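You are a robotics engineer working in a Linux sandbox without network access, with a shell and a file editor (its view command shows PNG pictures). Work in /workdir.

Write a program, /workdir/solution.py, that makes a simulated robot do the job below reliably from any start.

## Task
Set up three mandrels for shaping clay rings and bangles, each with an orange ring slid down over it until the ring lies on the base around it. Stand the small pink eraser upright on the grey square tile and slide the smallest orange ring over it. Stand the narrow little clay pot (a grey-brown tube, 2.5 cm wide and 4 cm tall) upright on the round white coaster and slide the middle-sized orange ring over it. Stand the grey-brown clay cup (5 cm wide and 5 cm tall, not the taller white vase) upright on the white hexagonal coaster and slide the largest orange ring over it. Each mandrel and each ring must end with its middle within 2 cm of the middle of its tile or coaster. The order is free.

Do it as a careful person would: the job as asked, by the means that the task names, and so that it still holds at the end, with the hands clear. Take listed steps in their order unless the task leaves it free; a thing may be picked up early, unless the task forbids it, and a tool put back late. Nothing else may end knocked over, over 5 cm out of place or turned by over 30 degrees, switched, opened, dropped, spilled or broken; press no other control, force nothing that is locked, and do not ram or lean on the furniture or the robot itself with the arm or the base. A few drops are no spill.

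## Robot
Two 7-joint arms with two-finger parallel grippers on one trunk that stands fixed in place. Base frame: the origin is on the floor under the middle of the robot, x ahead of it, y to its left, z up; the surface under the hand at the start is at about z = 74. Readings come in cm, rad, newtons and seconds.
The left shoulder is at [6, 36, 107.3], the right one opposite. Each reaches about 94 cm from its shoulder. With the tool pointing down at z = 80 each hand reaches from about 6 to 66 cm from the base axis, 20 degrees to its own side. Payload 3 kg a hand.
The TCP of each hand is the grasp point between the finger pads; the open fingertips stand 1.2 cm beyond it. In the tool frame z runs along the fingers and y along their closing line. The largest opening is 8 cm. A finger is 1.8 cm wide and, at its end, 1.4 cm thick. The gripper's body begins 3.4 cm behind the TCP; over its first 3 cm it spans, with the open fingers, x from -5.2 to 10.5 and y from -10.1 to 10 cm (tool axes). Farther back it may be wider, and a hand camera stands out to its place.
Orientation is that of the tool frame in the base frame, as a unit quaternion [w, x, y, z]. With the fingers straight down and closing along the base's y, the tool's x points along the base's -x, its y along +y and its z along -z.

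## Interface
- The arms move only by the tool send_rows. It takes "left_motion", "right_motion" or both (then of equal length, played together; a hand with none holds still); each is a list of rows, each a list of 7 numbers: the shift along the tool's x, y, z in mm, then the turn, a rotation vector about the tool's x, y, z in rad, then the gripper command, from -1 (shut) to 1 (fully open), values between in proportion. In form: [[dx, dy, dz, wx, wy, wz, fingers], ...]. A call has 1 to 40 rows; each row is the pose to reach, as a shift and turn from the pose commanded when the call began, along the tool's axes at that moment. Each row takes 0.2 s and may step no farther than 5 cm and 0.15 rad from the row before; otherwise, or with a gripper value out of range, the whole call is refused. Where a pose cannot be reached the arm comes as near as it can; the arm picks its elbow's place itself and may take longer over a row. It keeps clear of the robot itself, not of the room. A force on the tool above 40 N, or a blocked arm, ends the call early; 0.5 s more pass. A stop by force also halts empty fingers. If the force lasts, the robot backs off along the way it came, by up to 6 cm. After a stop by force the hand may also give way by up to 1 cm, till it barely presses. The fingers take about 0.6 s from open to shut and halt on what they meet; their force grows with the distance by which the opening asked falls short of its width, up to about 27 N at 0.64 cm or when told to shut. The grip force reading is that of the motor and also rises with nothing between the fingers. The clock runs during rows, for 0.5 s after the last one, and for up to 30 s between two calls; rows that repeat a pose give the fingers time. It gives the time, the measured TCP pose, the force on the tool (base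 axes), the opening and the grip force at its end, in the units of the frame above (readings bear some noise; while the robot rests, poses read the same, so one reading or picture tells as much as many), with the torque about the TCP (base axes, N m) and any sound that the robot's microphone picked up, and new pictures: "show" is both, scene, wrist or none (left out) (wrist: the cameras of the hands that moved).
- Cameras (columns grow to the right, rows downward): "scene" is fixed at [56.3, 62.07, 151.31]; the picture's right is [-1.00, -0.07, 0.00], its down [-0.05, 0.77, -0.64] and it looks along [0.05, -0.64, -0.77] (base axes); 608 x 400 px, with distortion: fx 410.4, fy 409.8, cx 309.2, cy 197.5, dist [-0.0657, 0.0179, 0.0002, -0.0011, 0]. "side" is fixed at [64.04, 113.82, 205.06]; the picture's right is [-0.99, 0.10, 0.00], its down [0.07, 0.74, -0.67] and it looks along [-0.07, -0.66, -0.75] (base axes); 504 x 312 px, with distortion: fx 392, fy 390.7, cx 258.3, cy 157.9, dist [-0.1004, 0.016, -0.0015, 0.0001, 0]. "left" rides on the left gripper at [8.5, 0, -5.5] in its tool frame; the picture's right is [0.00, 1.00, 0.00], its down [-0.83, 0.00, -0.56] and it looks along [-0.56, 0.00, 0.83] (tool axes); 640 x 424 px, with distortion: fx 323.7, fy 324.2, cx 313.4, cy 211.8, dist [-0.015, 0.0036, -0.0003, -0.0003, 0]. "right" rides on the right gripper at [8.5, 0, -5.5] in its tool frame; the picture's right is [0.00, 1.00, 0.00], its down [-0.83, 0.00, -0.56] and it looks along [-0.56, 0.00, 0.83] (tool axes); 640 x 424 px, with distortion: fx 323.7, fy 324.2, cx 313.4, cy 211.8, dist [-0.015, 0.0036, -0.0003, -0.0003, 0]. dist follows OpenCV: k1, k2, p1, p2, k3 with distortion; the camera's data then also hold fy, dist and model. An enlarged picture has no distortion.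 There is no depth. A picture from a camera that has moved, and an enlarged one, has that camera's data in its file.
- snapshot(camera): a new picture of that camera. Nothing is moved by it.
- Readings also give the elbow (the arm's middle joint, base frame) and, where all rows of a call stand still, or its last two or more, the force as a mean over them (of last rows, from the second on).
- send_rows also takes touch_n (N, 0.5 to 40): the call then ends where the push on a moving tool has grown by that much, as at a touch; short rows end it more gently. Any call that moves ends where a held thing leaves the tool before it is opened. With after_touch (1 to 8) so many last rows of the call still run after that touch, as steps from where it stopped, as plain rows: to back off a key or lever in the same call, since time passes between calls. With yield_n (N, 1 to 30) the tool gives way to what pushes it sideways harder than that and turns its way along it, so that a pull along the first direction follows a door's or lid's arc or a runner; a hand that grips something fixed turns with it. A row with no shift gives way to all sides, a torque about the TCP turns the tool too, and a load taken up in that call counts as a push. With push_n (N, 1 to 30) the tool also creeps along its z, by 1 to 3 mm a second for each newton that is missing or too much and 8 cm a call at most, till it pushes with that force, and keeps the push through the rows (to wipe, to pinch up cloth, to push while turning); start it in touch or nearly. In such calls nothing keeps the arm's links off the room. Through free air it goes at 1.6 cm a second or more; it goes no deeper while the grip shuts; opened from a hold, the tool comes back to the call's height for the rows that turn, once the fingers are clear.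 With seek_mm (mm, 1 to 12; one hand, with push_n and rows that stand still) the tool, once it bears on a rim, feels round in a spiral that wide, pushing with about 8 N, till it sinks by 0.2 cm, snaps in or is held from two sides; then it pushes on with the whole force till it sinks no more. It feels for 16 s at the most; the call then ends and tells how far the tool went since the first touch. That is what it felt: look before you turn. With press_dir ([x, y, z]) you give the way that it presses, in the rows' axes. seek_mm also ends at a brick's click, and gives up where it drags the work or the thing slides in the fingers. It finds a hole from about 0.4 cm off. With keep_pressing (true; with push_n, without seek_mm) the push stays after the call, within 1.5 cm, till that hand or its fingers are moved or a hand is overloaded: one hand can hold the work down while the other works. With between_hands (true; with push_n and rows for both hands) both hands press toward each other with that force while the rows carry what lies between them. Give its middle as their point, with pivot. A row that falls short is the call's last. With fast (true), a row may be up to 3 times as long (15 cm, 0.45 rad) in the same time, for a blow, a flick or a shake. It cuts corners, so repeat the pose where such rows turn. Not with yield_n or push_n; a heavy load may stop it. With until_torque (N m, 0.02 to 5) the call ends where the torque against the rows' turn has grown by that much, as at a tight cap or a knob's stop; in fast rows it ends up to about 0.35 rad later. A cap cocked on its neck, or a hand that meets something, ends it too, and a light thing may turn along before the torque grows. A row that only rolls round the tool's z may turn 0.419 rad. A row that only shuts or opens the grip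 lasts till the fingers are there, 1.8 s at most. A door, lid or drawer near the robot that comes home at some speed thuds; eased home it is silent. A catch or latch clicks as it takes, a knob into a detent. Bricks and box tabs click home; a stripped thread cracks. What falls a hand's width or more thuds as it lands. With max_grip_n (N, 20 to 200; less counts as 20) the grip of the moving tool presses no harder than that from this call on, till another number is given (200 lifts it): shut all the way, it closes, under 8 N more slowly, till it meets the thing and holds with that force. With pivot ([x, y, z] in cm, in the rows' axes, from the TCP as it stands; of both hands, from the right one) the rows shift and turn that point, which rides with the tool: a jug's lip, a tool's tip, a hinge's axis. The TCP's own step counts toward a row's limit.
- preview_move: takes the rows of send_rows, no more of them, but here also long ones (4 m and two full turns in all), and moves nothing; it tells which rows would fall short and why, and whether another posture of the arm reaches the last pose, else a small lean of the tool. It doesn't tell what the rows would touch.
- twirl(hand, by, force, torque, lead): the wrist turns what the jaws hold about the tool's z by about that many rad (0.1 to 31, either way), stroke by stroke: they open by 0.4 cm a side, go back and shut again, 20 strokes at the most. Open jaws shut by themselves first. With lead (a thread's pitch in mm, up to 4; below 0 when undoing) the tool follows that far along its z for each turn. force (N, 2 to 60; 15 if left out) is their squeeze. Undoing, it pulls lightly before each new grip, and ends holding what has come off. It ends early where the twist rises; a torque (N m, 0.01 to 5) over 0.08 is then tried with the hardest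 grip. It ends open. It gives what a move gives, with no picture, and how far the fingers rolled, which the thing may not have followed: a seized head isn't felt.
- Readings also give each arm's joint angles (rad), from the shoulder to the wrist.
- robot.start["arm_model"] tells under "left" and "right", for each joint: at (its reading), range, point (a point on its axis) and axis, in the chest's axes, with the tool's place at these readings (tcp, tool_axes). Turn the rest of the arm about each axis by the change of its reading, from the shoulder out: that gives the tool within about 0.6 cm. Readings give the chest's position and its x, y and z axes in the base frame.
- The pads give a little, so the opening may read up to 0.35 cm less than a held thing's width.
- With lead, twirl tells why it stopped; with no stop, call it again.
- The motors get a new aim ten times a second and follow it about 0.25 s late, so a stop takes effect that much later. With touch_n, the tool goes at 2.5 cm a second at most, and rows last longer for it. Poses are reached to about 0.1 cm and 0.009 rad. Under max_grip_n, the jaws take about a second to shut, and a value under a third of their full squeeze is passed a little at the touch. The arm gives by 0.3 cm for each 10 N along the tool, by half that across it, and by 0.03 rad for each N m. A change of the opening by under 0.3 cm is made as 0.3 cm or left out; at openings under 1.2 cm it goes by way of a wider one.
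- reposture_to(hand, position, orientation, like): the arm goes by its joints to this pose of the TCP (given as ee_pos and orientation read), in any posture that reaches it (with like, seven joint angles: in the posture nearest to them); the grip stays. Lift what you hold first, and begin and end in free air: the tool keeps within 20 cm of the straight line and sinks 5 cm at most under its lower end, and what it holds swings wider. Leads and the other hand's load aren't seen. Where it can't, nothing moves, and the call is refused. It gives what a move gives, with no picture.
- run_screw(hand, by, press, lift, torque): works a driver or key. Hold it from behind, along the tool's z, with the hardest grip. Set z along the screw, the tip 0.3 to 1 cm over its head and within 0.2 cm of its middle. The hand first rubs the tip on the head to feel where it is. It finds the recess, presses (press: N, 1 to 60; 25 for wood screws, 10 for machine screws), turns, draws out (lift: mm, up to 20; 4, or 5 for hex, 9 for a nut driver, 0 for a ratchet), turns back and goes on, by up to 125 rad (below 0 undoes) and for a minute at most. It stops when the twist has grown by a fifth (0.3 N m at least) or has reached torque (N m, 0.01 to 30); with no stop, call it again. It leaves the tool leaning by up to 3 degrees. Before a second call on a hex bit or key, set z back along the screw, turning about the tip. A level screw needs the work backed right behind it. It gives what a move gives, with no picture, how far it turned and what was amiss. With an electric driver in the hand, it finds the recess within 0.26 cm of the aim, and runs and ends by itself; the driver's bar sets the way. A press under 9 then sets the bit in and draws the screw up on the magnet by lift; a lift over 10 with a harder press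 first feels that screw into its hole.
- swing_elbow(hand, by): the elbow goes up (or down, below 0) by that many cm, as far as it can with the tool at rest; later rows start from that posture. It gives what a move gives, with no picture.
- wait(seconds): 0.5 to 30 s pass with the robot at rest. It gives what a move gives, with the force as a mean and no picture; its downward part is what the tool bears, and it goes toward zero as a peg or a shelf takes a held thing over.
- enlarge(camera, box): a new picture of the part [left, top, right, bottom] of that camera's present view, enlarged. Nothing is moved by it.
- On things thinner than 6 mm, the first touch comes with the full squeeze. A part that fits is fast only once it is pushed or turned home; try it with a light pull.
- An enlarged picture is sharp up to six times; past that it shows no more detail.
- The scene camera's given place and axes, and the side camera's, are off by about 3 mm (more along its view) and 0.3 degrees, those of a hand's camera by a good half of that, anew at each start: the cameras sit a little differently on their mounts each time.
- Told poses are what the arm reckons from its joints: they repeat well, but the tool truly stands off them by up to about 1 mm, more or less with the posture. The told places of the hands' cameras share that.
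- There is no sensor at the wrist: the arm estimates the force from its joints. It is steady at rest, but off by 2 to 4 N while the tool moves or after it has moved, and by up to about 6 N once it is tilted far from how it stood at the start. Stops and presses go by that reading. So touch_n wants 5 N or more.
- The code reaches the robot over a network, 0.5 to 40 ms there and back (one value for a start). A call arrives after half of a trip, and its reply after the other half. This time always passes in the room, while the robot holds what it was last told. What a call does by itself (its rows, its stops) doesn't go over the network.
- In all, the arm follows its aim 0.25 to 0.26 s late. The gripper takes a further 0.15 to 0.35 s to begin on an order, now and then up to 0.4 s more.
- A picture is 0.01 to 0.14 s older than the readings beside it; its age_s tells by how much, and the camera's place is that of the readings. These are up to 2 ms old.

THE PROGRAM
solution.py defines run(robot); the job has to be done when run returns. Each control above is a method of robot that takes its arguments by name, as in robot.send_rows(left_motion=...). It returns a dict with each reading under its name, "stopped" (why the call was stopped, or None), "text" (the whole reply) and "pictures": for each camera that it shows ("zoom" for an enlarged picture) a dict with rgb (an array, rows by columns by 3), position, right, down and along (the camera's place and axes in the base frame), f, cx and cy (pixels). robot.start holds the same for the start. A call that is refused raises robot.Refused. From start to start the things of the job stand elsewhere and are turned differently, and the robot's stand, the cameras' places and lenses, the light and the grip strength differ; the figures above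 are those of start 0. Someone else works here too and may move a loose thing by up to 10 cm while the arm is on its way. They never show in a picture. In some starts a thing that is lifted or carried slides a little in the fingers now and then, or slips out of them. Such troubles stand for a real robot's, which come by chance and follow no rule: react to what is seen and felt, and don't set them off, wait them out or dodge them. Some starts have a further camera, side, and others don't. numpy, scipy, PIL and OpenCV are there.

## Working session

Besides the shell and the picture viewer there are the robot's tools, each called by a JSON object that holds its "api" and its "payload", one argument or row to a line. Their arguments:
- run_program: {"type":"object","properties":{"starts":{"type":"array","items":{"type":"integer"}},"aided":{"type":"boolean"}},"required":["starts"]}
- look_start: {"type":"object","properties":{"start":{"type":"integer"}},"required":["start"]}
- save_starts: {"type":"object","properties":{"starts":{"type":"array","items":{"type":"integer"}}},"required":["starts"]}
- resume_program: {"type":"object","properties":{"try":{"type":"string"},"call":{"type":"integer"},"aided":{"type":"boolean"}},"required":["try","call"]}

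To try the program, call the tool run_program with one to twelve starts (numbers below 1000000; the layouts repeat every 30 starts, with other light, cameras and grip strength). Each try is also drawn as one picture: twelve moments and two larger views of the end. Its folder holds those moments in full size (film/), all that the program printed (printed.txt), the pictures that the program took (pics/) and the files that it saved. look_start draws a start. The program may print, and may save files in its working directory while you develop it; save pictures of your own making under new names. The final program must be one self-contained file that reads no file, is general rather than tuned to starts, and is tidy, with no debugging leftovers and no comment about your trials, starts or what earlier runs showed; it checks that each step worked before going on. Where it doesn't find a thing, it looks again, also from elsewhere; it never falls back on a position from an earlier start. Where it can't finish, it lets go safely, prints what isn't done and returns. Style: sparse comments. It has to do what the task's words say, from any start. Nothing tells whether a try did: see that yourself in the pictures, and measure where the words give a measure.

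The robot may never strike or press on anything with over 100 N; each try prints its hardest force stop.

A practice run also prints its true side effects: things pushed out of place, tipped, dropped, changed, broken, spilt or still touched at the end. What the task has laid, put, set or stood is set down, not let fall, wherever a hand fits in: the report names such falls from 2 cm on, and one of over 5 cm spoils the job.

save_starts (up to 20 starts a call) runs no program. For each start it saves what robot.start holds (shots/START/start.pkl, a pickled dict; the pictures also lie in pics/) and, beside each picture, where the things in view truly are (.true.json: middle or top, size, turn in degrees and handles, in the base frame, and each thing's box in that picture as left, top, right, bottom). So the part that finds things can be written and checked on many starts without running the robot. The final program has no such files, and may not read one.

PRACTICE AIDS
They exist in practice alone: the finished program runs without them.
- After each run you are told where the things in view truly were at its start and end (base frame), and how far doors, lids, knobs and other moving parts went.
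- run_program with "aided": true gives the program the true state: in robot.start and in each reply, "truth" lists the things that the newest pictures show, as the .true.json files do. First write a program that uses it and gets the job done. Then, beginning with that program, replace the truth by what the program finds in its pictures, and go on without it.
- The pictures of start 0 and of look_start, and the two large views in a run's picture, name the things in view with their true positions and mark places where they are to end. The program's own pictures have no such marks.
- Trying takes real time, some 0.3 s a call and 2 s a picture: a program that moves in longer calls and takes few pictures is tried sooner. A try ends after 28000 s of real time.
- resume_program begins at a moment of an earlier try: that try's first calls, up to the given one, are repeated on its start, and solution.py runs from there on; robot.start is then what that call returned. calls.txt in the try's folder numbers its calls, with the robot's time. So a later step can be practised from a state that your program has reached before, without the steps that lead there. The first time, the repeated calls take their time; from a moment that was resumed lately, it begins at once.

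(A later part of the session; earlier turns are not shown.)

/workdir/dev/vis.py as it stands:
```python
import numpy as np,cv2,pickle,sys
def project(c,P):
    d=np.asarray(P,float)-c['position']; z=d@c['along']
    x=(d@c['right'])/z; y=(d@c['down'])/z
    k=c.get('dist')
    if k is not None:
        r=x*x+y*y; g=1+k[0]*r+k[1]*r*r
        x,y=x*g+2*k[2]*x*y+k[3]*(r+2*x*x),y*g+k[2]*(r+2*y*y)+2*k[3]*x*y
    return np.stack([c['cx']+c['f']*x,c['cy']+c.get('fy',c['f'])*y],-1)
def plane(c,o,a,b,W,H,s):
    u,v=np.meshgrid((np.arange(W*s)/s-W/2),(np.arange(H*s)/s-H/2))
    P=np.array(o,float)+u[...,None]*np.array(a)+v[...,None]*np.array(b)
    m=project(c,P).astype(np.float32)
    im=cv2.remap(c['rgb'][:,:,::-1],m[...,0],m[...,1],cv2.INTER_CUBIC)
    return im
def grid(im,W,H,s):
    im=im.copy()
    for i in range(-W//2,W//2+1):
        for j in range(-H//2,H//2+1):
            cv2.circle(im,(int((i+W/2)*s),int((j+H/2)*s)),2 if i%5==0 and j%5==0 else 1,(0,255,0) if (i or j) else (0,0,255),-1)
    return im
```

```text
move left [ 41.   6. 104.] err [-0.04 -0.04  0.  ] 0.55 None F [-0.7, 1.8, 1.4] w 8.0 0.0 [0.293, 0.072, 0.288, 2.044, 0.293, 1.532, 0.499]
move right [ 41. -32. 104.] err [0.01 0.06 0.01] 0.38 None F [1.4, 0.1, 1.6] w 8.0 0.1 [0.08, -0.176, 0.005, 2.318, 0.052, 1.587, 0.073]
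move left [ 41.  19. 104.] err [-0.01  0.04 -0.02] 0.51 None F [-2.0, 1.0, 1.2] w 8.0 0.1 [0.173, -0.091, 0.171, 2.227, 0.208, 1.576, 0.283]
move right [ 41. -20. 104.] err [-0.02  0.   -0.07] 0.18 None F [0.3, -0.8, 1.3] w 8.0 0.1 [0.194, -0.101, 0.134, 2.239, 0.192, 1.574, 0.271]
move left [ 41.  32. 104.] err [ 0.06 -0.09  0.07] 0.12 None F [-0.9, 2.1, 0.3] w 8.0 0.0 [0.051, -0.175, 0.035, 2.313, 0.054, 1.593, 0.07]
move right [ 41.  -8. 104.] err [-0.02 -0.02  0.  ] 0.18 None F [0.7, -0.2, 1.8] w 8.0 0.1 [0.3, 0.047, 0.246, 2.072, 0.283, 1.55, 0.463]
T 1798289615.007822 35.24502205848694

start 9: the program ran to its end; ended at 9 s after 18 calls; force stops 0; side effects: none; picture: runs/005_start9/film.png
truly, at the start (base frame, cm): pink eraser middle [43.9, -31.0, 75.2], turned 117.0 degrees; damp clay tile middle [76.0, -11.0, 74.3], turned 123.0 degrees; small shaping ring middle [73.4, 11.2, 75.0], turned 145.0 degrees; tall clay pot middle [51.2, 7.5, 76.1], turned -131.0 degrees; round clay coaster middle [63.0, 0.5, 74.3], turned -90.0 degrees; medium shaping ring middle [76.7, 18.8, 75.0], turned 128.0 degrees; damp clay cup middle [41.0, -11.0, 76.6], turned -90.0 degrees; hexagonal clay coaster middle [73.0, 0.0, 74.3], turned -90.0 degrees; large shaping ring middle [74.0, 27.0, 75.0], turned -90.0 degrees; near side flap middle [63.9, -22.6, 87.1], turned to 78.0 degrees (shut -90.0, open 78.0); front end flap middle [51.8, -34.1, 89.2], turned to 22.0 degrees (shut -90.0, open 22.0); far side flap middle [65.8, -40.7, 89.4], turned to 26.0 degrees (shut -90.0, open 26.0); back end flap middle [79.2, -31.1, 88.3], turned to 48.0 degrees (shut -90.0, open 48.0); ball stylus middle [62.1, 24.2, 74.5], turned -61.0 degrees; cardboard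 box middle [64.9, -32.7, 80.2], turned -84.0 degrees; packing paper middle [73.7, -34.2, 81.2], its own corners [[73.0, -28.4, 74.4], [71.1, -37.9, 74.4], [71.1, -38.0, 85.9], [73.5, -28.2, 86.8]], 11% lying open
truly, at the end (base frame, cm): pink eraser middle [43.9, -31.0, 75.2], turned 117.0 degrees; damp clay tile middle [76.0, -11.0, 74.3], turned 123.0 degrees; small shaping ring middle [73.4, 11.2, 75.0], turned 145.0 degrees; tall clay pot middle [51.2, 7.5, 76.1], turned -131.0 degrees; round clay coaster middle [63.0, 0.5, 74.3], turned -90.0 degrees; medium shaping ring middle [76.7, 18.8, 75.0], turned 128.0 degrees; damp clay cup middle [41.0, -11.0, 76.6], turned -90.0 degrees; hexagonal clay coaster middle [73.0, 0.0, 74.3], turned -90.0 degrees; large shaping ring middle [74.0, 27.0, 75.0], turned -90.0 degrees; near side flap middle [63.9, -22.6, 87.1], turned to 78.0 degrees (shut -90.0, open 78.0); emery cloth middle [49.1, 35.0, 74.3], its own corners [[44.1, 37.6, 75.5], [39.7, 30.4, 74.4], [60.8, 33.7, 74.5], [57.4, 38.4, 74.0]], 100% lying open; front end flap middle [51.8, -34.1, 89.2], turned to 22.0 degrees (shut -90.0, open 22.0); clay chiminea middle [46.5, 18.5, 79.2], turned -106.0 degrees; steel pottery rib middle [52.5, -3.9, 74.1], turned -90.0 degrees; clay coil middle [50.8, -1.0, 74.5], turned -132.0 degrees; miniature clay altar middle [43.3, -2.4, 76.1], turned -90.0 degrees
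truly, parts that move: near side flap turns from -90 (shut) to 78 (open) degrees: 78 at the start, 78 to 78 on the way, 78 at the end; front end flap turns from -90 (shut) to 22 (open) degrees: 22 at the start, 22 to 22 on the way, 22 at the end; far side flap turns from -90 (shut) to 26 (open) degrees: 26 at the start, 26 to 26 on the way, 26 at the end; back end flap turns from -90 (shut) to 48 (open) degrees: 48 at the start, 48 to 48 on the way, 48 at the end
move left [ 63.  32. 104.] err [-0.01  0.06 -0.1 ] 0.35 None F [-0.7, -0.4, -2.7] w 8.0 0.0 [0.044, 0.311, 0.019, 1.689, 0.021, 1.489, 0.058]
move right [ 63.  -8. 104.] err [-0.04  0.06 -0.08] 0.33 None F [1.2, -1.1, -0.4] w 8.0 0.0 [0.291, 0.513, 0.162, 1.395, 0.065, 1.557, 0.438]
move left [ 63.  19. 104.] err [-0.05  0.    0.03] 0.27 None F [1.4, -2.0, -2.5] w 8.0 0.1 [0.176, 0.379, 0.099, 1.59, 0.052, 1.51, 0.265]
move right [ 63. -20. 104.] err [ 0.05 -0.01  0.01] 0.36 None F [1.1, -1.1, -0.6] w 8.0 0.0 [0.155, 0.375, 0.103, 1.599, 0.056, 1.508, 0.246]
move left [ 63.   6. 104.] err [ 0.04 -0.05 -0.01] 0.32 None F [0.3, 0.3, -1.8] w 8.0 0.1 [0.318, 0.545, 0.164, 1.346, 0.068, 1.569, 0.463]
move right [ 63. -32. 104.] err [ 0.12 -0.02  0.02] 0.23 None F [-0.2, -1.5, -0.6] w 8.0 0.0 [0.037, 0.316, 0.03, 1.679, 0.012, 1.496, 0.059]
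move left [ 51.   6. 104.] err [-0.01  0.02  0.13] 0.49 None F [-0.5, 0.4, -3.0] w 8.0 0.1 [0.297, 0.339, 0.213, 1.677, 0.215, 1.655, 0.473]
move right [ 51. -32. 104.] err [-0.05 -0.05 -0.04] 0.29 None F [0.4, 0.8, -1.3] w 8.0 0.0 [0.037, 0.115, 0.033, 1.97, 0.035, 1.646, 0.059]
move left [ 51.  19. 104.] err [-0.05  0.   -0.07] 0.27 None F [0.6, -0.2, -2.2] w 8.0 0.0 [0.173, 0.188, 0.127, 1.88, 0.141, 1.649, 0.272]
move right [ 51. -20. 104.] err [ 0.04 -0.01 -0.01] 0.37 None F [0.2, -1.7, -0.5] w 8.0 0.0 [0.15, 0.178, 0.131, 1.89, 0.136, 1.646, 0.262]
move left [ 51.  32. 104.] err [-0.02  0.03  0.  ] 0.14 None F [1.1, -0.7, -1.3] w 8.0 0.0 [0.049, 0.117, 0.023, 1.965, 0.037, 1.651, 0.065]
move right [ 51.  -8. 104.] err [-0.03  0.01 -0.04] 0.21 None F [0.8, -1.4, -0.6] w 8.0 0.1 [0.265, 0.311, 0.216, 1.719, 0.201, 1.649, 0.45]
T 1798289614.5755758 37.169755935668945

start 12: the program ran to its end; ended at 10 s after 18 calls; force stops 0; side effects: none; picture: runs/005_start12/film.png
truly, at the start (base frame, cm): pink eraser middle [31.1, -29.1, 75.2], turned 36.0 degrees; damp clay tile middle [58.5, -17.7, 74.3], turned 127.0 degrees; small shaping ring middle [61.0, 10.0, 75.0], turned -90.0 degrees; tall clay pot middle [32.2, 9.0, 76.1], turned -90.0 degrees; round clay coaster middle [48.0, 0.5, 74.3], turned -90.0 degrees; medium shaping ring middle [61.0, 18.0, 75.0], turned -90.0 degrees; damp clay cup middle [26.0, -11.0, 76.6], turned -90.0 degrees; hexagonal clay coaster middle [45.3, -16.8, 74.3], turned 76.0 degrees; large shaping ring middle [60.5, 25.9, 75.0], turned 168.0 degrees; far side flap middle [50.8, -40.7, 89.4], turned to 26.0 degrees (shut -90.0, open 26.0); back end flap middle [64.2, -31.0, 88.3], turned to 48.0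 degrees (shut -90.0, open 48.0); near side flap middle [48.9, -22.6, 87.1], turned to 78.0 degrees (shut -90.0, open 78.0); front end flap middle [36.8, -34.1, 89.2], turned to 22.0 degrees (shut -90.0, open 22.0); packing paper middle [58.7, -34.2, 81.2], its own corners [[58.0, -28.4, 74.4], [56.1, -37.9, 74.4], [56.1, -38.0, 85.9], [58.5, -28.2, 86.8]], 11% lying open; sandpaper middle [47.8, 16.9, 74.5], its own corners [[42.7, 22.5, 74.8], [44.0, 7.2, 74.0], [55.7, 12.8, 74.2], [50.3, 26.6, 75.5]], 100% lying open; ball stylus middle [47.1, 24.2, 74.5], turned -61.0 degrees
truly, at the end (base frame, cm): pink eraser middle [31.1, -29.1, 75.2], turned 36.0 degrees; damp clay tile middle [58.5, -17.7, 74.3], turned 127.0 degrees; small shaping ring middle [61.0, 10.0, 75.0], turned -90.0 degrees; tall clay pot middle [32.2, 9.0, 76.1], turned -90.0 degrees; round clay coaster middle [48.0, 0.5, 74.3], turned -90.0 degrees; medium shaping ring middle [61.0, 18.0, 75.0], turned -90.0 degrees; damp clay cup middle [26.0, -11.0, 76.6], turned -90.0 degrees; hexagonal clay coaster middle [45.3, -16.8, 74.3], turned 76.0 degrees; large shaping ring middle [60.5, 25.9, 75.0], turned 168.0 degrees; near side flap middle [48.9, -22.6, 87.1], turned to 78.0 degrees (shut -90.0, open 78.0); emery cloth middle [34.1, 35.0, 74.3], its own corners [[29.1, 37.6, 75.5], [24.7, 30.4, 74.4], [45.8, 33.7, 74.5], [42.4, 38.4, 74.0]], 100% lying open; clay chiminea middle [31.5, 18.5, 79.2], turned -106.0 degrees; front end flap middle [36.8, -34.1, 89.2], turned to 22.0 degrees (shut -90.0, open 22.0); steel pottery rib middle [37.5, -3.9, 74.1], turned -90.0 degrees; clay coil middle [35.8, -0.9, 74.5], turned -132.0 degrees; pink sponge middle [40.0, 43.5, 75.6]
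truly, parts that move: far side flap turns from -90 (shut) to 26 (open) degrees: 26 at the start, 26 to 26 on the way, 26 at the end; back end flap turns from -90 (shut) to 48 (open) degrees: 48 at the start, 48 to 48 on the way, 48 at the end; near side flap turns from -90 (shut) to 78 (open) degrees: 78 at the start, 78 to 78 on the way, 78 at the end; front end flap turns from -90 (shut) to 22 (open) degrees: 22 at the start, 22 to 22 on the way, 22 at the end
move left [ 48.  32. 104.] err [-0.02 -0.03 -0.02] 0.33 None F [0.1, -1.0, 1.1] w 8.0 0.1 [0.096, -0.133, -0.01, 2.26, 0.024, 1.363, 0.073]
move right [ 48.  -8. 104.] err [-0.02  0.    0.01] 0.19 None F [1.4, 0.9, -1.4] w 8.0 0.0 [0.227, 0.08, 0.305, 2.018, 0.154, 1.351, 0.478]
move left [ 48.  19. 104.] err [ 0.06 -0.01  0.05] 0.26 None F [-0.7, -1.3, 0.4] w 8.0 0.0 [0.211, -0.052, 0.122, 2.169, 0.126, 1.356, 0.29]
move right [ 48. -20. 104.] err [-0.01 -0.02  0.04] 0.12 None F [0.3, 0.8, -1.2] w 8.0 0.1 [0.119, -0.063, 0.197, 2.18, 0.12, 1.361, 0.269]
move left [ 48.   6. 104.] err [0.02 0.07 0.04] 0.26 None F [-0.6, -1.1, 0.8] w 8.0 0.0 [0.325, 0.11, 0.236, 1.977, 0.166, 1.356, 0.506]
move right [ 48. -32. 104.] err [ 0.01 -0.04 -0.09] 0.23 None F [0.7, 1.6, -1.8] w 8.0 0.0 [0.007, -0.129, 0.072, 2.258, 0.038, 1.363, 0.061]
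move left [ 36.   6. 104.] err [-0.02 -0.03 -0.03] 0.43 None F [-1.0, -1.6, 0.8] w 8.0 0.0 [0.353, -0.047, 0.276, 2.187, 0.34, 1.504, 0.518]
move right [ 36. -32. 104.] err [0.01 0.01 0.05] 0.16 None F [1.3, -0.1, -1.9] w 8.0 0.1 [0.021, -0.326, 0.072, 2.466, 0.066, 1.593, 0.065]
move left [ 36.  19. 104.] err [ 0.09  0.03 -0.04] 0.41 None F [-0.2, -1.0, 0.0] w 8.0 0.1 [0.237, -0.229, 0.141, 2.377, 0.236, 1.559, 0.29]
move right [ 36. -20. 104.] err [ 0.03  0.01 -0.04] 0.14 None F [-0.5, 0.2, -0.8] w 8.0 0.1 [0.141, -0.244, 0.216, 2.388, 0.237, 1.566, 0.267]
move left [ 36.  32. 104.] err [-0.03 -0.01  0.01] 0.24 None F [-0.3, -0.2, 0.6] w 8.0 0.1 [0.106, -0.328, -0.007, 2.47, 0.051, 1.59, 0.084]
move right [ 36.  -8. 104.] err [-0.08 -0.04  0.11] 0.25 None F [-0.8, 0.9, -1.9] w 8.0 0.1 [0.244, -0.086, 0.342, 2.224, 0.344, 1.522, 0.466]
T 1798289556.3198035 35.214807987213135

start 13: the program ran to its end; ended at 9 s after 18 calls; force stops 0; side effects: none; picture: runs/005_start13/film.png
truly, at the start (base frame, cm): pink eraser middle [36.1, -33.4, 75.2], turned 16.0 degrees; damp clay tile middle [60.5, -16.0, 74.3], turned 80.0 degrees; small shaping ring middle [61.1, 4.0, 75.0], turned -155.0 degrees; tall clay pot middle [44.3, 6.7, 76.1], turned 173.0 degrees; round clay coaster middle [53.0, 0.5, 74.3], turned -90.0 degrees; medium shaping ring middle [67.3, 6.5, 75.0], turned 94.0 degrees; damp clay cup middle [48.8, -16.3, 76.5], turned -100.0 degrees; hexagonal clay coaster middle [66.7, -3.9, 74.3], turned 99.0 degrees; large shaping ring middle [64.7, 19.4, 75.0], turned -76.0 degrees; near side flap middle [53.9, -22.6, 87.1], turned to 78.0 degrees (shut -90.0, open 78.0); front end flap middle [41.8, -34.1, 89.2], turned to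 22.0 degrees (shut -90.0, open 22.0); far side flap middle [55.8, -40.7, 89.4], turned to 26.0 degrees (shut -90.0, open 26.0); cardboard box middle [54.9, -32.7, 80.2], turned -84.0 degrees; clay chiminea middle [36.5, 18.5, 79.2], turned -106.0 degrees; clay pack middle [47.8, -33.5, 77.4], turned -85.0 degrees; back end flap middle [69.2, -31.1, 88.3], turned to 48.0 degrees (shut -90.0, open 48.0)
truly, at the end (base frame, cm): pink eraser middle [36.1, -33.4, 75.2], turned 16.0 degrees; damp clay tile middle [60.5, -16.0, 74.3], turned 80.0 degrees; small shaping ring middle [61.1, 4.0, 75.0], turned -155.0 degrees; tall clay pot middle [44.3, 6.7, 76.1], turned 173.0 degrees; round clay coaster middle [53.0, 0.5, 74.3], turned -90.0 degrees; medium shaping ring middle [67.3, 6.5, 75.0], turned 94.0 degrees; damp clay cup middle [48.8, -16.3, 76.5], turned -100.0 degrees; hexagonal clay coaster middle [66.7, -3.9, 74.3], turned 99.0 degrees; large shaping ring middle [64.7, 19.4, 75.0], turned -76.0 degrees; near side flap middle [53.9, -22.6, 87.1], turned to 78.0 degrees (shut -90.0, open 78.0); emery cloth middle [39.1, 35.0, 74.3], its own corners [[34.1, 37.6, 75.5], [29.7, 30.4, 74.4], [50.8, 33.7, 74.5], [47.4, 38.4, 74.0]], 100% lying open; front end flap middle [41.8, -34.1, 89.2], turned to 22.0 degrees (shut -90.0, open 22.0); clay chiminea middle [36.5, 18.5, 79.2], turned -106.0 degrees; steel pottery rib middle [42.5, -3.9, 74.1], turned -90.0 degrees; clay coil middle [40.8, -1.0, 74.5], turned -132.0 degrees; miniature clay altar middle [33.3, -2.4, 76.1], turned -90.0 degrees
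truly, parts that move: near side flap turns from -90 (shut) to 78 (open) degrees: 78 at the start, 78 to 78 on the way, 78 at the end; front end flap turns from -90 (shut) to 22 (open) degrees: 22 at the start, 22 to 22 on the way, 22 at the end; far side flap turns from -90 (shut) to 26 (open) degrees: 26 at the start, 26 to 26 on the way, 26 at the end; back end flap turns from -90 (shut) to 48 (open) degrees: 48 at the start, 48 to 48 on the way, 48 at the end
move left [ 53.  32. 104.] err [0.02 0.06 0.04] 0.18 None F [0.6, -0.3, -0.9] w 7.99 0.1 [0.134, 0.012, -0.063, 2.089, 0.028, 1.386, 0.065]
move right [ 53.  -8. 104.] err [ 0.05  0.02 -0.03] 0.18 None F [1.2, -0.8, 0.0] w 7.99 0.0 [0.302, 0.213, 0.194, 1.84, 0.124, 1.4, 0.459]
move left [ 53.  19. 104.] err [-0.08 -0.05 -0.1 ] 0.18 None F [0.0, 0.4, -1.1] w 7.99 0.0 [0.251, 0.084, 0.058, 2.005, 0.103, 1.384, 0.276]
move right [ 53. -20. 104.] err [-0.06  0.01 -0.01] 0.14 None F [1.4, 0.3, 1.9] w 7.99 0.1 [0.187, 0.073, 0.106, 2.016, 0.094, 1.386, 0.264]
move left [ 53.   6. 104.] err [-0.05 -0.05  0.04] 0.44 None F [1.1, -0.4, -1.9] w 7.99 0.1 [0.368, 0.244, 0.157, 1.794, 0.133, 1.419, 0.482]
move right [ 53. -32. 104.] err [ 0.05 -0.07 -0.09] 0.36 None F [1.6, 0.4, -1.1] w 7.99 0.0 [0.073, 0.017, 0.0, 2.086, 0.028, 1.388, 0.058]
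move left [ 41.   6. 104.] err [0.04 0.04 0.  ] 0.26 None F [2.0, 0.5, -0.3] w 7.99 0.1 [0.377, 0.075, 0.199, 2.039, 0.3, 1.541, 0.492]
move right [ 41. -32. 104.] err [0.02 0.05 0.08] 0.13 None F [1.6, -0.2, 0.3] w 7.99 0.0 [0.079, -0.175, 0.007, 2.314, 0.049, 1.592, 0.07]
move left [ 41.  19. 104.] err [ 0.02 -0.04 -0.02] 0.17 None F [1.2, -0.3, -1.2] w 7.99 0.0 [0.26, -0.091, 0.091, 2.227, 0.195, 1.569, 0.286]
move right [ 41. -20. 104.] err [ 0.03  0.06 -0.09] 0.33 None F [0.6, 0.6, -0.5] w 7.99 0.1 [0.192, -0.101, 0.136, 2.239, 0.19, 1.571, 0.274]
move left [ 41.  32. 104.] err [-0.03  0.06 -0.03] 0.3 None F [1.4, -0.2, -2.8] w 7.99 0.1 [0.131, -0.171, -0.045, 2.314, 0.042, 1.595, 0.077]
move right [ 41.  -8. 104.] err [ 0.   -0.06  0.01] 0.3 None F [0.8, 0.3, -2.2] w 7.99 0.0 [0.297, 0.047, 0.248, 2.073, 0.284, 1.55, 0.459]
T 1798289668.5202765 25.675498247146606

start 16: the program ran to its end; ended at 9 s after 18 calls; force stops 0; side effects: none; picture: runs/005_start16/film.png
truly, at the start (base frame, cm): pink eraser middle [45.9, -6.1, 75.2], turned 86.0 degrees; damp clay tile middle [49.0, -16.9, 74.3], turned 94.0 degrees; small shaping ring middle [59.4, 5.1, 75.0], turned 164.0 degrees; tall clay pot middle [37.8, 12.3, 76.1], turned -165.0 degrees; round clay coaster middle [48.0, 0.5, 74.3], turned -90.0 degrees; medium shaping ring middle [59.4, 18.9, 75.0], turned 155.0 degrees; damp clay cup middle [30.0, -10.8, 76.5], turned -97.0 degrees; hexagonal clay coaster middle [59.2, -6.3, 74.3], turned 114.0 degrees; large shaping ring middle [59.0, 27.0, 75.0], turned -90.0 degrees; back end flap middle [64.2, -31.1, 88.3], turned to 48.0 degrees (shut -90.0, open 48.0); near side flap middle [48.9, -22.6, 87.1], turned to 78.0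 degrees (shut -90.0, open 78.0); sandpaper middle [47.8, 16.9, 74.5], its own corners [[42.7, 22.5, 74.8], [44.0, 7.2, 74.0], [55.7, 12.7, 74.2], [50.3, 26.6, 75.5]], 100% lying open; ball stylus middle [47.1, 24.2, 74.5], turned -61.0 degrees; steel modelling tool middle [40.6, 13.1, 74.3], turned 91.0 degrees; packing paper middle [58.7, -34.2, 81.2], its own corners [[58.0, -28.4, 74.4], [56.1, -37.9, 74.4], [56.1, -38.0, 85.9], [58.5, -28.2, 86.8]], 11% lying open; far side flap middle [50.8, -40.7, 89.4], turned to 26.0 degrees (shut -90.0, open 26.0)
truly, at the end (base frame, cm): pink eraser middle [45.9, -6.1, 75.2], turned 86.0 degrees; damp clay tile middle [49.0, -16.9, 74.3], turned 94.0 degrees; small shaping ring middle [59.4, 5.1, 75.0], turned 164.0 degrees; tall clay pot middle [37.8, 12.3, 76.1], turned -165.0 degrees; round clay coaster middle [48.0, 0.5, 74.3], turned -90.0 degrees; medium shaping ring middle [59.4, 18.9, 75.0], turned 155.0 degrees; damp clay cup middle [30.0, -10.8, 76.5], turned -97.0 degrees; hexagonal clay coaster middle [59.2, -6.3, 74.3], turned 114.0 degrees; large shaping ring middle [59.0, 27.0, 75.0], turned -90.0 degrees; near side flap middle [48.9, -22.6, 87.1], turned to 78.0 degrees (shut -90.0, open 78.0); emery cloth middle [34.1, 35.0, 74.3], its own corners [[29.1, 37.6, 75.5], [24.7, 30.4, 74.4], [45.8, 33.7, 74.5], [42.4, 38.4, 74.0]], 100% lying open; front end flap middle [36.8, -34.1, 89.2], turned to 22.0 degrees (shut -90.0, open 22.0); clay chiminea middle [31.5, 18.5, 79.2], turned -106.0 degrees; steel pottery rib middle [37.5, -3.9, 74.1], turned -90.0 degrees; clay coil middle [35.8, -1.0, 74.5], turned -132.0 degrees; miniature clay altar middle [28.3, -2.4, 76.1], turned -90.0 degrees
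truly, parts that move: back end flap turns from -90 (shut) to 48 (open) degrees: 48 at the start, 48 to 48 on the way, 48 at the end; near side flap turns from -90 (shut) to 78 (open) degrees: 78 at the start, 78 to 78 on the way, 78 at the end; far side flap turns from -90 (shut) to 26 (open) degrees: 26 at the start, 26 to 26 on the way, 26 at the end; front end flap turns from -90 (shut) to 22 (open) degrees: 22 at the start, 22 to 22 on the way, 22 at the end
move left [ 48.  32. 104.] err [0.   0.03 0.01] 0.18 None F [-0.6, 0.2, -1.4] w 8.0 0.1 [0.147, -0.134, -0.065, 2.26, 0.023, 1.361, 0.073]
move right [ 48.  -8. 104.] err [-0.02  0.02  0.03] 0.26 None F [-0.1, -0.7, -0.2] w 8.0 0.1 [0.33, 0.082, 0.201, 2.012, 0.162, 1.358, 0.468]
move left [ 48.  19. 104.] err [-0.02 -0.02 -0.05] 0.12 None F [-1.2, 0.1, -0.6] w 8.0 0.2 [0.265, -0.054, 0.073, 2.173, 0.119, 1.354, 0.291]
move right [ 48. -20. 104.] err [-0.04  0.02 -0.06] 0.27 None F [-0.4, -1.3, 1.4] w 8.0 0.0 [0.22, -0.061, 0.098, 2.183, 0.117, 1.358, 0.276]
move left [ 48.   6. 104.] err [0.07 0.   0.05] 0.04 None F [-1.4, 1.2, 0.5] w 8.0 0.1 [0.374, 0.112, 0.187, 1.974, 0.166, 1.358, 0.503]
move right [ 48. -32. 104.] err [-0.01 -0.03  0.08] 0.38 None F [-0.3, -0.1, 1.4] w 8.0 0.1 [0.105, -0.136, -0.023, 2.262, 0.024, 1.36, 0.077]
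move left [ 36.   6. 104.] err [ 0.03 -0.04 -0.02] 0.26 None F [-1.7, -0.3, -2.2] w 8.0 0.0 [0.4, -0.047, 0.227, 2.187, 0.346, 1.503, 0.511]
move right [ 36. -32. 104.] err [ 0.04 -0.06  0.  ] 0.32 None F [0.8, -1.4, 0.3] w 8.0 0.0 [0.112, -0.323, -0.014, 2.464, 0.047, 1.593, 0.082]
move left [ 36.  19. 104.] err [-0.07  0.01  0.02] 0.18 None F [-1.0, 1.2, -0.2] w 8.0 0.1 [0.283, -0.232, 0.101, 2.381, 0.229, 1.557, 0.309]
move right [ 36. -20. 104.] err [-0.04  0.03  0.05] 0.4 None F [1.5, 0.0, 3.0] w 8.0 0.1 [0.232, -0.246, 0.131, 2.391, 0.223, 1.56, 0.278]
move left [ 36.  32. 104.] err [0.09 0.08 0.01] 0.14 None F [-0.8, 0.5, -2.0] w 8.0 0.1 [0.147, -0.323, -0.051, 2.464, 0.042, 1.592, 0.089]
move right [ 36.  -8. 104.] err [ 0.02  0.   -0.04] 0.24 None F [0.0, -1.1, 2.1] w 8.0 0.1 [0.333, -0.082, 0.258, 2.224, 0.335, 1.511, 0.48]
T 1798289665.2610056 27.08611226081848

start 25: the program ran to its end; ended at 11 s after 18 calls; force stops 0; side effects: none; picture: runs/005_start25/film.png
truly, at the start (base frame, cm): pink eraser middle [72.7, -10.7, 75.2], turned -17.0 degrees; damp clay tile middle [63.9, -13.3, 74.3], turned -42.0 degrees; small shaping ring middle [68.9, -4.5, 75.0], turned -24.0 degrees; tall clay pot middle [45.3, 14.6, 76.1], turned 6.0 degrees; round clay coaster middle [58.0, 5.5, 74.3], turned -90.0 degrees; medium shaping ring middle [71.8, 21.6, 75.0], turned 14.0 degrees; damp clay cup middle [35.5, -25.4, 76.5], turned -55.0 degrees; hexagonal clay coaster middle [67.1, 4.8, 74.3], turned -3.0 degrees; large shaping ring middle [69.0, 32.0, 75.0], turned -90.0 degrees; near side flap middle [58.9, -17.6, 87.1], turned to 78.0 degrees (shut -90.0, open 78.0); front end flap middle [46.8, -29.1, 89.2], turned to 22.0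 degrees (shut -90.0, open 22.0); far side flap middle [60.8, -35.7, 89.4], turned to 26.0 degrees (shut -90.0, open 26.0); clay chiminea middle [41.5, 23.5, 79.2], turned -106.0 degrees; back end flap middle [74.2, -26.1, 88.3], turned to 48.0 degrees (shut -90.0, open 48.0); steel modelling tool middle [50.6, 18.1, 74.3], turned 91.0 degrees; paper towel middle [40.6, 19.6, 74.0], its own corners [[33.3, 27.5, 74.0], [34.1, 9.2, 74.0], [49.6, 10.4, 74.0], [46.0, 31.6, 74.0]], 100% lying open
truly, at the end (base frame, cm): damp clay tile middle [63.9, -13.3, 74.3], turned -42.0 degrees; small shaping ring middle [68.9, -4.5, 75.0], turned -24.0 degrees; tall clay pot middle [45.3, 14.6, 76.1], turned 6.0 degrees; round clay coaster middle [58.0, 5.5, 74.3], turned -90.0 degrees; medium shaping ring middle [71.8, 21.6, 75.0], turned 14.0 degrees; damp clay cup middle [35.5, -25.4, 76.5], turned -55.0 degrees; hexagonal clay coaster middle [67.1, 4.8, 74.3], turned -3.0 degrees; large shaping ring middle [69.0, 32.0, 75.0], turned -90.0 degrees; near side flap middle [58.9, -17.6, 87.1], turned to 78.0 degrees (shut -90.0, open 78.0); front end flap middle [46.8, -29.1, 89.2], turned to 22.0 degrees (shut -90.0, open 22.0); clay chiminea middle [41.5, 23.5, 79.2], turned -106.0 degrees; round sponge middle [37.1, -14.7, 76.6]; green clay shaper middle [41.1, -10.9, 74.5], turned -4.0 degrees; yellow slip cup middle [43.5, -17.1, 75.6], turned -90.0 degrees; emery cloth middle [44.1, 40.0, 74.3], its own corners [[39.1, 42.6, 75.5], [34.7, 35.4, 74.4], [55.8, 38.7, 74.5], [52.4, 43.4, 74.0]], 100% lying open; sanding sponge middle [34.3, 32.2, 75.3]
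truly, parts that move: near side flap turns from -90 (shut) to 78 (open) degrees: 78 at the start, 78 to 78 on the way, 78 at the end; front end flap turns from -90 (shut) to 22 (open) degrees: 22 at the start, 22 to 22 on the way, 22 at the end; far side flap turns from -90 (shut) to 26 (open) degrees: 26 at the start, 26 to 26 on the way, 26 at the end; back end flap turns from -90 (shut) to 48 (open) degrees: 48 at the start, 48 to 48 on the way, 48 at the end
move left [ 58.  32. 104.] err [-0.04  0.13 -0.05] 0.12 None F [-1.0, 0.4, 0.1] w 8.01 0.1 [0.056, 0.157, 0.01, 1.904, 0.023, 1.428, 0.059]
move right [ 58.  -8. 104.] err [ 0.01  0.06 -0.01] 0.35 None F [0.9, 0.3, 1.8] w 8.01 0.1 [0.278, 0.356, 0.199, 1.635, 0.084, 1.47, 0.452]
move left [ 58.  19. 104.] err [ 0.09 -0.15  0.06] 0.18 None F [-2.7, -1.2, -0.7] w 8.01 0.1 [0.182, 0.23, 0.112, 1.806, 0.075, 1.44, 0.271]
move right [ 58. -20. 104.] err [-0.07 -0.05 -0.02] 0.39 None F [3.1, -2.6, 0.6] w 8.01 0.0 [0.15, 0.218, 0.124, 1.824, 0.072, 1.438, 0.251]
move left [ 58.   6. 104.] err [-0.03  0.05 -0.1 ] 0.17 None F [-2.1, 0.3, 0.0] w 8.01 0.0 [0.311, 0.382, 0.19, 1.6, 0.093, 1.475, 0.478]
move right [ 58. -32. 104.] err [ 0.05 -0.11 -0.01] 0.27 None F [1.9, -1.1, 0.4] w 8.01 0.1 [0.035, 0.161, 0.033, 1.899, 0.017, 1.429, 0.066]
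move left [ 46.   6. 104.] err [ 0.02  0.02 -0.03] 0.17 None F [-2.6, 1.0, -1.4] w 8.01 0.0 [0.305, 0.204, 0.236, 1.873, 0.25, 1.587, 0.489]
move right [ 46. -32. 104.] err [-0.03  0.11 -0.06] 0.39 None F [0.7, 0.1, 0.8] w 8.01 0.1 [0.038, -0.03, 0.04, 2.152, 0.044, 1.607, 0.063]
move left [ 46.  19. 104.] err [0.05 0.02 0.09] 0.06 None F [-2.6, 0.7, -0.3] w 8.01 0.1 [0.183, 0.045, 0.136, 2.061, 0.171, 1.602, 0.276]
move right [ 46. -20. 104.] err [ 0.07 -0.04  0.04] 0.31 None F [2.2, -2.1, 1.6] w 8.01 0.0 [0.148, 0.037, 0.15, 2.073, 0.164, 1.599, 0.262]
move left [ 46.  32. 104.] err [-0.01 -0.03 -0.02] 0.12 None F [-1.1, 1.5, 1.0] w 8.01 0.0 [0.061, -0.028, 0.017, 2.149, 0.042, 1.611, 0.066]
move right [ 46.  -8. 104.] err [ 0.02  0.04 -0.02] 0.39 None F [1.9, -1.5, 0.3] w 8.01 0.1 [0.262, 0.18, 0.25, 1.902, 0.239, 1.595, 0.464]
T 1798289618.042353 38.22474670410156

start 26: the program ran to its end; ended at 9 s after 18 calls; force stops 0; side effects: none; picture: runs/005_start26/film.png
truly, at the start (base frame, cm): pink eraser middle [39.5, -7.9, 75.2], turned -90.0 degrees; damp clay tile middle [52.5, 1.0, 74.3], turned -90.0 degrees; small shaping ring middle [61.0, 20.0, 75.0], turned -90.0 degrees; tall clay pot middle [32.2, 19.0, 76.1], turned -90.0 degrees; round clay coaster middle [48.0, 10.5, 74.3], turned -90.0 degrees; medium shaping ring middle [61.0, 28.0, 75.0], turned -90.0 degrees; damp clay cup middle [26.0, -1.0, 76.6], turned -90.0 degrees; hexagonal clay coaster middle [58.0, 10.0, 74.3], turned -90.0 degrees; large shaping ring middle [59.0, 37.0, 75.0], turned -90.0 degrees; near side flap middle [48.9, -12.6, 87.1], turned to 78.0 degrees (shut -90.0, open 78.0); back end flap middle [64.2, -21.0, 88.3], turned to 48.0 degrees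 (shut -90.0, open 48.0); rubber stamp middle [50.5, 54.5, 77.7], turned -80.0 degrees; packing paper middle [58.7, -24.2, 81.2], its own corners [[58.0, -18.4, 74.4], [56.1, -27.9, 74.4], [56.1, -28.0, 85.9], [58.5, -18.2, 86.8]], 11% lying open; maroon paint brush middle [58.1, 49.9, 74.5], turned 96.0 degrees; ball stylus middle [47.1, 34.2, 74.5], turned -61.0 degrees; cardboard box middle [49.9, -22.7, 80.2], turned -84.0 degrees
truly, at the end (base frame, cm): pink eraser middle [39.5, -7.9, 75.2], turned -90.0 degrees; damp clay tile middle [52.5, 1.0, 74.3], turned -90.0 degrees; small shaping ring middle [61.0, 20.0, 75.0], turned -90.0 degrees; tall clay pot middle [32.2, 19.0, 76.1], turned -90.0 degrees; round clay coaster middle [48.0, 10.5, 74.3], turned -90.0 degrees; medium shaping ring middle [61.0, 28.0, 75.0], turned -90.0 degrees; damp clay cup middle [26.0, -1.0, 76.6], turned -90.0 degrees; hexagonal clay coaster middle [58.0, 10.0, 74.3], turned -90.0 degrees; large shaping ring middle [59.0, 37.0, 75.0], turned -90.0 degrees; near side flap middle [48.9, -12.6, 87.1], turned to 78.0 degrees (shut -90.0, open 78.0); front end flap middle [36.8, -24.1, 89.2], turned to 22.0 degrees (shut -90.0, open 22.0); clay chiminea middle [31.5, 28.5, 79.2], turned -106.0 degrees; round sponge middle [27.1, -9.7, 76.6]; yellow slip cup middle [33.5, -12.1, 75.6], turned -90.0 degrees; green clay shaper middle [31.1, -5.8, 74.5], turned -4.0 degrees; far side flap middle [50.8, -30.7, 89.4], turned to 26.0 degrees (shut -90.0, open 26.0)
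truly, parts that move: near side flap turns from -90 (shut) to 78 (open) degrees: 78 at the start, 78 to 78 on the way, 78 at the end; back end flap turns from -90 (shut) to 48 (open) degrees: 48 at the start, 48 to 48 on the way, 48 at the end; front end flap turns from -90 (shut) to 22 (open) degrees: 22 at the start, 22 to 22 on the way, 22 at the end; far side flap turns from -90 (shut) to 26 (open) degrees: 26 at the start, 26 to 26 on the way, 26 at the end
move left [ 48.  32. 104.] err [-0.06 -0.07  0.01] 0.33 None F [-1.2, -2.4, 1.0] w 8.01 0.0 [-0.037, -0.136, 0.119, 2.262, 0.038, 1.363, 0.066]
move right [ 48.  -8. 104.] err [0.03 0.02 0.01] 0.45 None F [-2.9, 2.2, -0.1] w 8.01 0.1 [0.403, 0.079, 0.126, 2.016, 0.164, 1.351, 0.471]
move left [ 48.  19. 104.] err [0.   0.06 0.08] 0.18 None F [1.9, -4.0, 0.5] w 8.01 0.0 [0.084, -0.059, 0.248, 2.175, 0.131, 1.354, 0.279]
move right [ 48. -20. 104.] err [-0.04  0.    0.  ] 0.43 None F [-1.0, 2.8, -0.8] w 8.01 0.0 [0.291, -0.059, 0.026, 2.18, 0.113, 1.361, 0.272]
move left [ 48.   6. 104.] err [-0.03  0.02  0.02] 0.38 None F [-0.4, -2.4, 0.9] w 8.01 0.0 [0.206, 0.117, 0.36, 1.976, 0.152, 1.36, 0.515]
move right [ 48. -32. 104.] err [0.01 0.03 0.  ] 0.22 None F [0.8, 2.9, -0.8] w 8.01 0.2 [0.175, -0.131, -0.089, 2.257, 0.017, 1.365, 0.08]
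move left [ 36.   6. 104.] err [ 0.02 -0.05 -0.03] 0.26 None F [0.1, -4.9, 0.7] w 8.01 0.1 [0.234, -0.047, 0.393, 2.185, 0.347, 1.508, 0.511]
move right [ 36. -32. 104.] err [ 0.01 -0.02 -0.05] 0.17 None F [-2.2, 2.7, -1.0] w 8.01 0.1 [0.175, -0.328, -0.077, 2.47, 0.038, 1.587, 0.098]
move left [ 36.  19. 104.] err [ 0.01 -0.03 -0.06] 0.36 None F [-0.2, -4.6, 0.4] w 8.01 0.1 [0.126, -0.236, 0.251, 2.379, 0.253, 1.56, 0.272]
move right [ 36. -20. 104.] err [ 0.04  0.01 -0.01] 0.36 None F [-2.5, 2.3, -0.9] w 8.01 0.1 [0.293, -0.243, 0.07, 2.391, 0.215, 1.557, 0.298]
move left [ 36.  32. 104.] err [-0.02  0.02  0.05] 0.12 None F [-0.4, -5.5, 0.5] w 8.01 0.2 [0.0, -0.328, 0.091, 2.466, 0.073, 1.593, 0.058]
move right [ 36.  -8. 104.] err [-0.03 -0.01  0.02] 0.12 None F [0.1, 1.0, -0.4] w 8.01 0.1 [0.394, -0.08, 0.197, 2.224, 0.33, 1.513, 0.482]
T 1798289618.1265635 35.30590867996216

start 29: the program ran to its end; ended at 9 s after 18 calls; force stops 0; side effects: none; picture: runs/005_start29/film.png
truly, at the start (base frame, cm): pink eraser middle [64.4, -16.5, 75.2], turned 11.0 degrees; damp clay tile middle [57.2, -17.7, 74.3], turned -55.0 degrees; small shaping ring middle [66.0, 10.0, 75.0], turned -90.0 degrees; tall clay pot middle [37.2, 9.0, 76.1], turned -90.0 degrees; round clay coaster middle [53.0, 0.5, 74.3], turned -90.0 degrees; medium shaping ring middle [67.8, 19.5, 75.0], turned 95.0 degrees; damp clay cup middle [29.9, -27.8, 76.5], turned 42.0 degrees; hexagonal clay coaster middle [63.0, 0.0, 74.3], turned -90.0 degrees; large shaping ring middle [64.0, 27.0, 75.0], turned -90.0 degrees; near side flap middle [53.9, -22.6, 87.1], turned to 78.0 degrees (shut -90.0, open 78.0); back end flap middle [69.2, -31.1, 88.3], turned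 to 48.0 degrees (shut -90.0, open 48.0); ball stylus middle [52.1, 24.2, 74.5], turned -61.0 degrees; far side flap middle [55.8, -40.7, 89.4], turned to 26.0 degrees (shut -90.0, open 26.0); sandpaper middle [52.8, 16.9, 74.5], its own corners [[47.7, 22.5, 74.8], [49.0, 7.2, 74.0], [60.7, 12.7, 74.2], [55.3, 26.6, 75.5]], 100% lying open; front end flap middle [41.8, -34.1, 89.2], turned to 22.0 degrees (shut -90.0, open 22.0); packing paper middle [63.7, -34.2, 81.2], its own corners [[63.0, -28.4, 74.4], [61.1, -37.9, 74.4], [61.1, -38.0, 85.9], [63.5, -28.2, 86.8]], 11% lying open
truly, at the end (base frame, cm): damp clay tile middle [57.2, -17.7, 74.3], turned -55.0 degrees; small shaping ring middle [66.0, 10.0, 75.0], turned -90.0 degrees; tall clay pot middle [37.2, 9.0, 76.1], turned -90.0 degrees; round clay coaster middle [53.0, 0.5, 74.3], turned -90.0 degrees; medium shaping ring middle [67.8, 19.5, 75.0], turned 95.0 degrees; damp clay cup middle [29.9, -27.8, 76.5], turned 42.0 degrees; hexagonal clay coaster middle [63.0, 0.0, 74.3], turned -90.0 degrees; large shaping ring middle [64.0, 27.0, 75.0], turned -90.0 degrees; near side flap middle [53.9, -22.6, 87.1], turned to 78.0 degrees (shut -90.0, open 78.0); emery cloth middle [39.1, 35.0, 74.3], its own corners [[34.1, 37.6, 75.5], [29.7, 30.4, 74.4], [50.8, 33.7, 74.5], [47.4, 38.4, 74.0]], 100% lying open; clay chiminea middle [36.5, 18.5, 79.2], turned -106.0 degrees; front end flap middle [41.8, -34.1, 89.2], turned to 22.0 degrees (shut -90.0, open 22.0); steel pottery rib middle [42.5, -3.9, 74.1], turned -90.0 degrees; clay coil middle [40.8, -1.0, 74.5], turned -132.0 degrees; miniature clay altar middle [33.3, -2.4, 76.1], turned -90.0 degrees; pink sponge middle [45.0, 43.5, 75.6]
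truly, parts that move: near side flap turns from -90 (shut) to 78 (open) degrees: 78 at the start, 78 to 78 on the way, 78 at the end; back end flap turns from -90 (shut) to 48 (open) degrees: 48 at the start, 48 to 48 on the way, 48 at the end; far side flap turns from -90 (shut) to 26 (open) degrees: 26 at the start, 26 to 26 on the way, 26 at the end; front end flap turns from -90 (shut) to 22 (open) degrees: 22 at the start, 22 to 22 on the way, 22 at the end
move left [ 53.  32. 104.] err [-0.02 -0.01  0.02] 0.25 None F [-0.8, 1.8, -0.7] w 8.0 0.1 [0.094, 0.01, -0.019, 2.091, 0.024, 1.384, 0.068]
move right [ 53.  -8. 104.] err [-0.02  0.02 -0.01] 0.35 None F [0.0, -1.8, -0.6] w 8.0 0.1 [0.314, 0.215, 0.183, 1.838, 0.124, 1.407, 0.459]
move left [ 53.  19. 104.] err [-0.04 -0.01  0.02] 0.32 None F [-0.8, -0.1, -1.3] w 8.0 0.1 [0.211, 0.087, 0.098, 1.998, 0.101, 1.396, 0.278]
move right [ 53. -20. 104.] err [-0.02  0.03 -0.07] 0.3 None F [0.5, 0.0, 1.1] w 8.0 0.1 [0.197, 0.079, 0.096, 2.011, 0.096, 1.391, 0.258]
move left [ 53.   6. 104.] err [-0.04  0.02 -0.01] 0.39 None F [-1.1, 2.2, -0.1] w 8.0 0.1 [0.332, 0.239, 0.195, 1.805, 0.127, 1.405, 0.483]
move right [ 53. -32. 104.] err [-0.03 -0.05  0.04] 0.04 None F [0.1, -1.9, 1.0] w 8.0 0.1 [0.084, 0.012, -0.009, 2.089, 0.026, 1.388, 0.065]
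move left [ 41.   6. 104.] err [ 0.04 -0.06  0.08] 0.31 None F [0.1, -0.2, 0.6] w 8.0 0.0 [0.34, 0.075, 0.237, 2.037, 0.297, 1.539, 0.499]
move right [ 41. -32. 104.] err [-0.02  0.06 -0.07] 0.41 None F [0.2, -1.7, 1.3] w 8.0 0.1 [0.089, -0.178, -0.002, 2.32, 0.049, 1.583, 0.073]
move left [ 41.  19. 104.] err [-0.01  0.04 -0.05] 0.39 None F [-1.3, 1.3, -3.1] w 8.0 0.0 [0.223, -0.089, 0.124, 2.227, 0.199, 1.576, 0.284]
move right [ 41. -20. 104.] err [ 0.05 -0.03 -0.01] 0.14 None F [0.1, -2.3, -0.9] w 8.0 0.0 [0.201, -0.099, 0.126, 2.236, 0.192, 1.576, 0.269]
move left [ 41.  32. 104.] err [ 0.03 -0.01 -0.02] 0.25 None F [2.0, 0.8, -0.5] w 8.0 0.1 [0.098, -0.169, -0.01, 2.311, 0.047, 1.595, 0.072]
move right [ 41.  -8. 104.] err [0.   0.04 0.01] 0.14 None F [-0.1, -2.7, -1.2] w 8.0 0.1 [0.307, 0.047, 0.239, 2.072, 0.286, 1.548, 0.466]
T 1798289662.6986284 27.147767305374146
```

```bash
cd /workdir; grep '^T' runs/*/printed.txt
```

```text
runs/005_start0/printed.txt:T 1798289555.6250892 30.448362827301025
runs/005_start12/printed.txt:T 1798289556.3198035 35.214807987213135
runs/005_start13/printed.txt:T 1798289668.5202765 25.675498247146606
runs/005_start16/printed.txt:T 1798289665.2610056 27.08611226081848
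runs/005_start25/printed.txt:T 1798289618.042353 38.22474670410156
runs/005_start26/printed.txt:T 1798289618.1265635 35.30590867996216
runs/005_start29/printed.txt:T 1798289662.6986284 27.147767305374146
runs/005_start4/printed.txt:T 1798289668.5731044 25.632842302322388
runs/005_start5/printed.txt:T 1798289555.930425 30.934051036834717
runs/005_start7/printed.txt:T 1798289556.47309 34.87415027618408
runs/005_start8/printed.txt:T 1798289615.007822 35.24502205848694
runs/005_start9/printed.txt:T 1798289614.5755758 37.169755935668945
```

```bash
cd /workdir; cat > dev/st1.py <<'E'
import sys,time; sys.path.insert(0,'dev')
from vis import *; from truth import *
from scipy import ndimage as ni
from scipy.spatial.transform import Rotation as Rot
TABLE=74.
def quat(q): return Rot.from_quat([q[1],q[2],q[3],q[0]]).as_matrix()
class View:
    def __init__(s,pic,tcp=None,R=None,width=8):
        s.K=np.array([[pic['f'],0,pic['cx']],[0,pic.get('fy',pic['f']),pic['cy']],[0,0,1]])
        s.rgb=pic['rgb']
        if 'dist' in pic: s.rgb=cv2.undistort(s.rgb,s.K,np.array(pic['dist'],float))
        s.eye=np.array(pic['position']); s.R=np.array([pic['right'],pic['down'],pic['along']])
        s.ok=np.ones(s.rgb.shape[:2],np.uint8)
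        if tcp is not None:
            for sg in (-1,1):
                for (y0,y1,z0,z1) in [((-.15,1.65),(-.15,1.65),1.4,-.7),((.7,1.7),(1.2,2.9),-.5,-2.4),((.7,2.9),(.7,2.9),-2.2,-3.6)]:
                    P=np.array([[x,sg*(width/2+y),z] for x in (-1.25,1.25) for ys,z in ((y0,z0),(y1,z1)) for y in ys])
                    cv2.fillConvexPoly(s.ok,cv2.convexHull(s.project(tcp+P@R.T).astype(np.int32)),0)
    def project(s,P):
        q=(P-s.eye)@(s.K@s.R).T; return q[...,:2]/np.maximum(q[...,2:],1e-3)
    def H(s,z):
        M=s.K@s.R; return np.column_stack([M[:,0],M[:,1],M[:,2]*z-M@s.eye])
def load(run):
    L=pickle.load(open(run+'/log.pkl','rb'))
    return [View(l['pic'],np.array(l['st'][l['cam']+'_ee_pos']),quat(l['st'][l['cam']+'_orientation']),l['st'][l['cam']+'_width']) for l in L if l['tag']=='top']
def feat(v):
    im=np.log(cv2.resize(v.rgb.astype(np.float32),None,fx=.5,fy=.5,interpolation=cv2.INTER_AREA)+10)
    ok=cv2.erode(v.ok,np.ones((3,3)))[::2,::2].astype(np.float32)
    im=cv2.GaussianBlur(im,(0,0),.6)
    g=im.mean(-1); c=im[...,0]-im[...,2]
    bl=lambda a,s:cv2.GaussianBlur(a*ok,(0,0),s)/(cv2.GaussianBlur(ok,(0,0),s)+1e-3)
    hp=g-bl(g,2.5)
    hp=hp/np.sqrt(bl(hp*hp,2.5)+.012**2)
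    c=c-np.median(c); g=g-np.median(g)
    return np.dstack([hp*ok,c,g,ok]).astype(np.float32)
S=np.array([[.5,0,-.25],[0,.5,-.25],[0,0,1]])
def sgm(C,p1,p2):
    out=np.zeros_like(C)
    for ax in (0,1):
        A=np.moveaxis(C,ax,0); O=np.moveaxis(out,ax,0)
        for order in (range(len(A)),range(len(A)-1,-1,-1)):
            prev=None
            for i in order:
                if prev is None: cur=A[i].copy()
                else:
                    m=prev.min(-1,keepdims=True)
                    b=np.minimum(prev,m+p2)
                    b[:,1:]=np.minimum(b[:,1:],prev[:,:-1]+p1); b[:,:-1]=np.minimum(b[:,:-1],prev[:,1:]+p1)
                    cur=A[i]+b-m
                O[i]+=cur; prev=cur
    return out
def depth(i,V,F):
    v=V[i]; h=v.eye[2]
    zs=h-1/np.linspace(1/(h-TABLE+1),1/(h-TABLE-20),90)
    nb=sorted((j for j in range(len(V)) if j!=i),key=lambda j:np.linalg.norm(V[j].eye-v.eye))[:5]
    f=F[i]; Hh,W=f.shape[:2]
    C=np.zeros((len(zs),Hh,W),np.float32)
    for k,z in enumerate(zs):
        Hi=np.linalg.inv(S@v.H(z)); a=np.full((Hh,W),.75,np.float32); b=a.copy()
        for j in nb:
            w=cv2.warpPerspective(F[j],S@V[j].H(z)@Hi,(W,Hh),flags=cv2.INTER_LINEAR|cv2.WARP_INVERSE_MAP)
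            d=cv2.absdiff(w,f)
            c=np.minimum(d[...,0],1.5)*.8+np.minimum(d[...,1]*1.5,.4)
            c=np.where(w[...,3]*f[...,3]>.99,c,np.float32(.75))
            c=cv2.blur(c,(5,5))
            b=np.minimum(b,np.maximum(a,c)); a=np.minimum(a,c)
        C[k]=(a+b)/2
    C=np.ascontiguousarray(C.transpose(1,2,0))
    A=sgm(C,.08,1.2)
    k=A.argmin(-1); c=np.take_along_axis(C,k[...,None],-1)[...,0]
    return zs[k],c
if __name__=='__main__':
    s=int(sys.argv[1]); V=load(f'runs/005_start{s}'); F=[feat(v) for v in V]
    t=time.time(); D=[depth(i,V,F) for i in range(len(V))]; print(time.time()-t)
    pickle.dump(D,open(f'dev/D{s}.pkl','wb'))
    ims=[]
    for v,(z,c) in zip(V,D):
        im=cv2.applyColorMap(np.clip((z-73)*12,0,255).astype(np.uint8),cv2.COLORMAP_TURBO); im[c>.62]=0
        ims.append(np.hstack([cv2.resize(v.rgb*v.ok[...,None],(320,212))[:,:,::-1],im]))
    cv2.imwrite('dev/m1.png',np.vstack([np.hstack(ims[i:i+3]) for i in range(0,len(ims),3)]))
E
python3 dev/st1.py 4
```

```text
7.633725166320801
```

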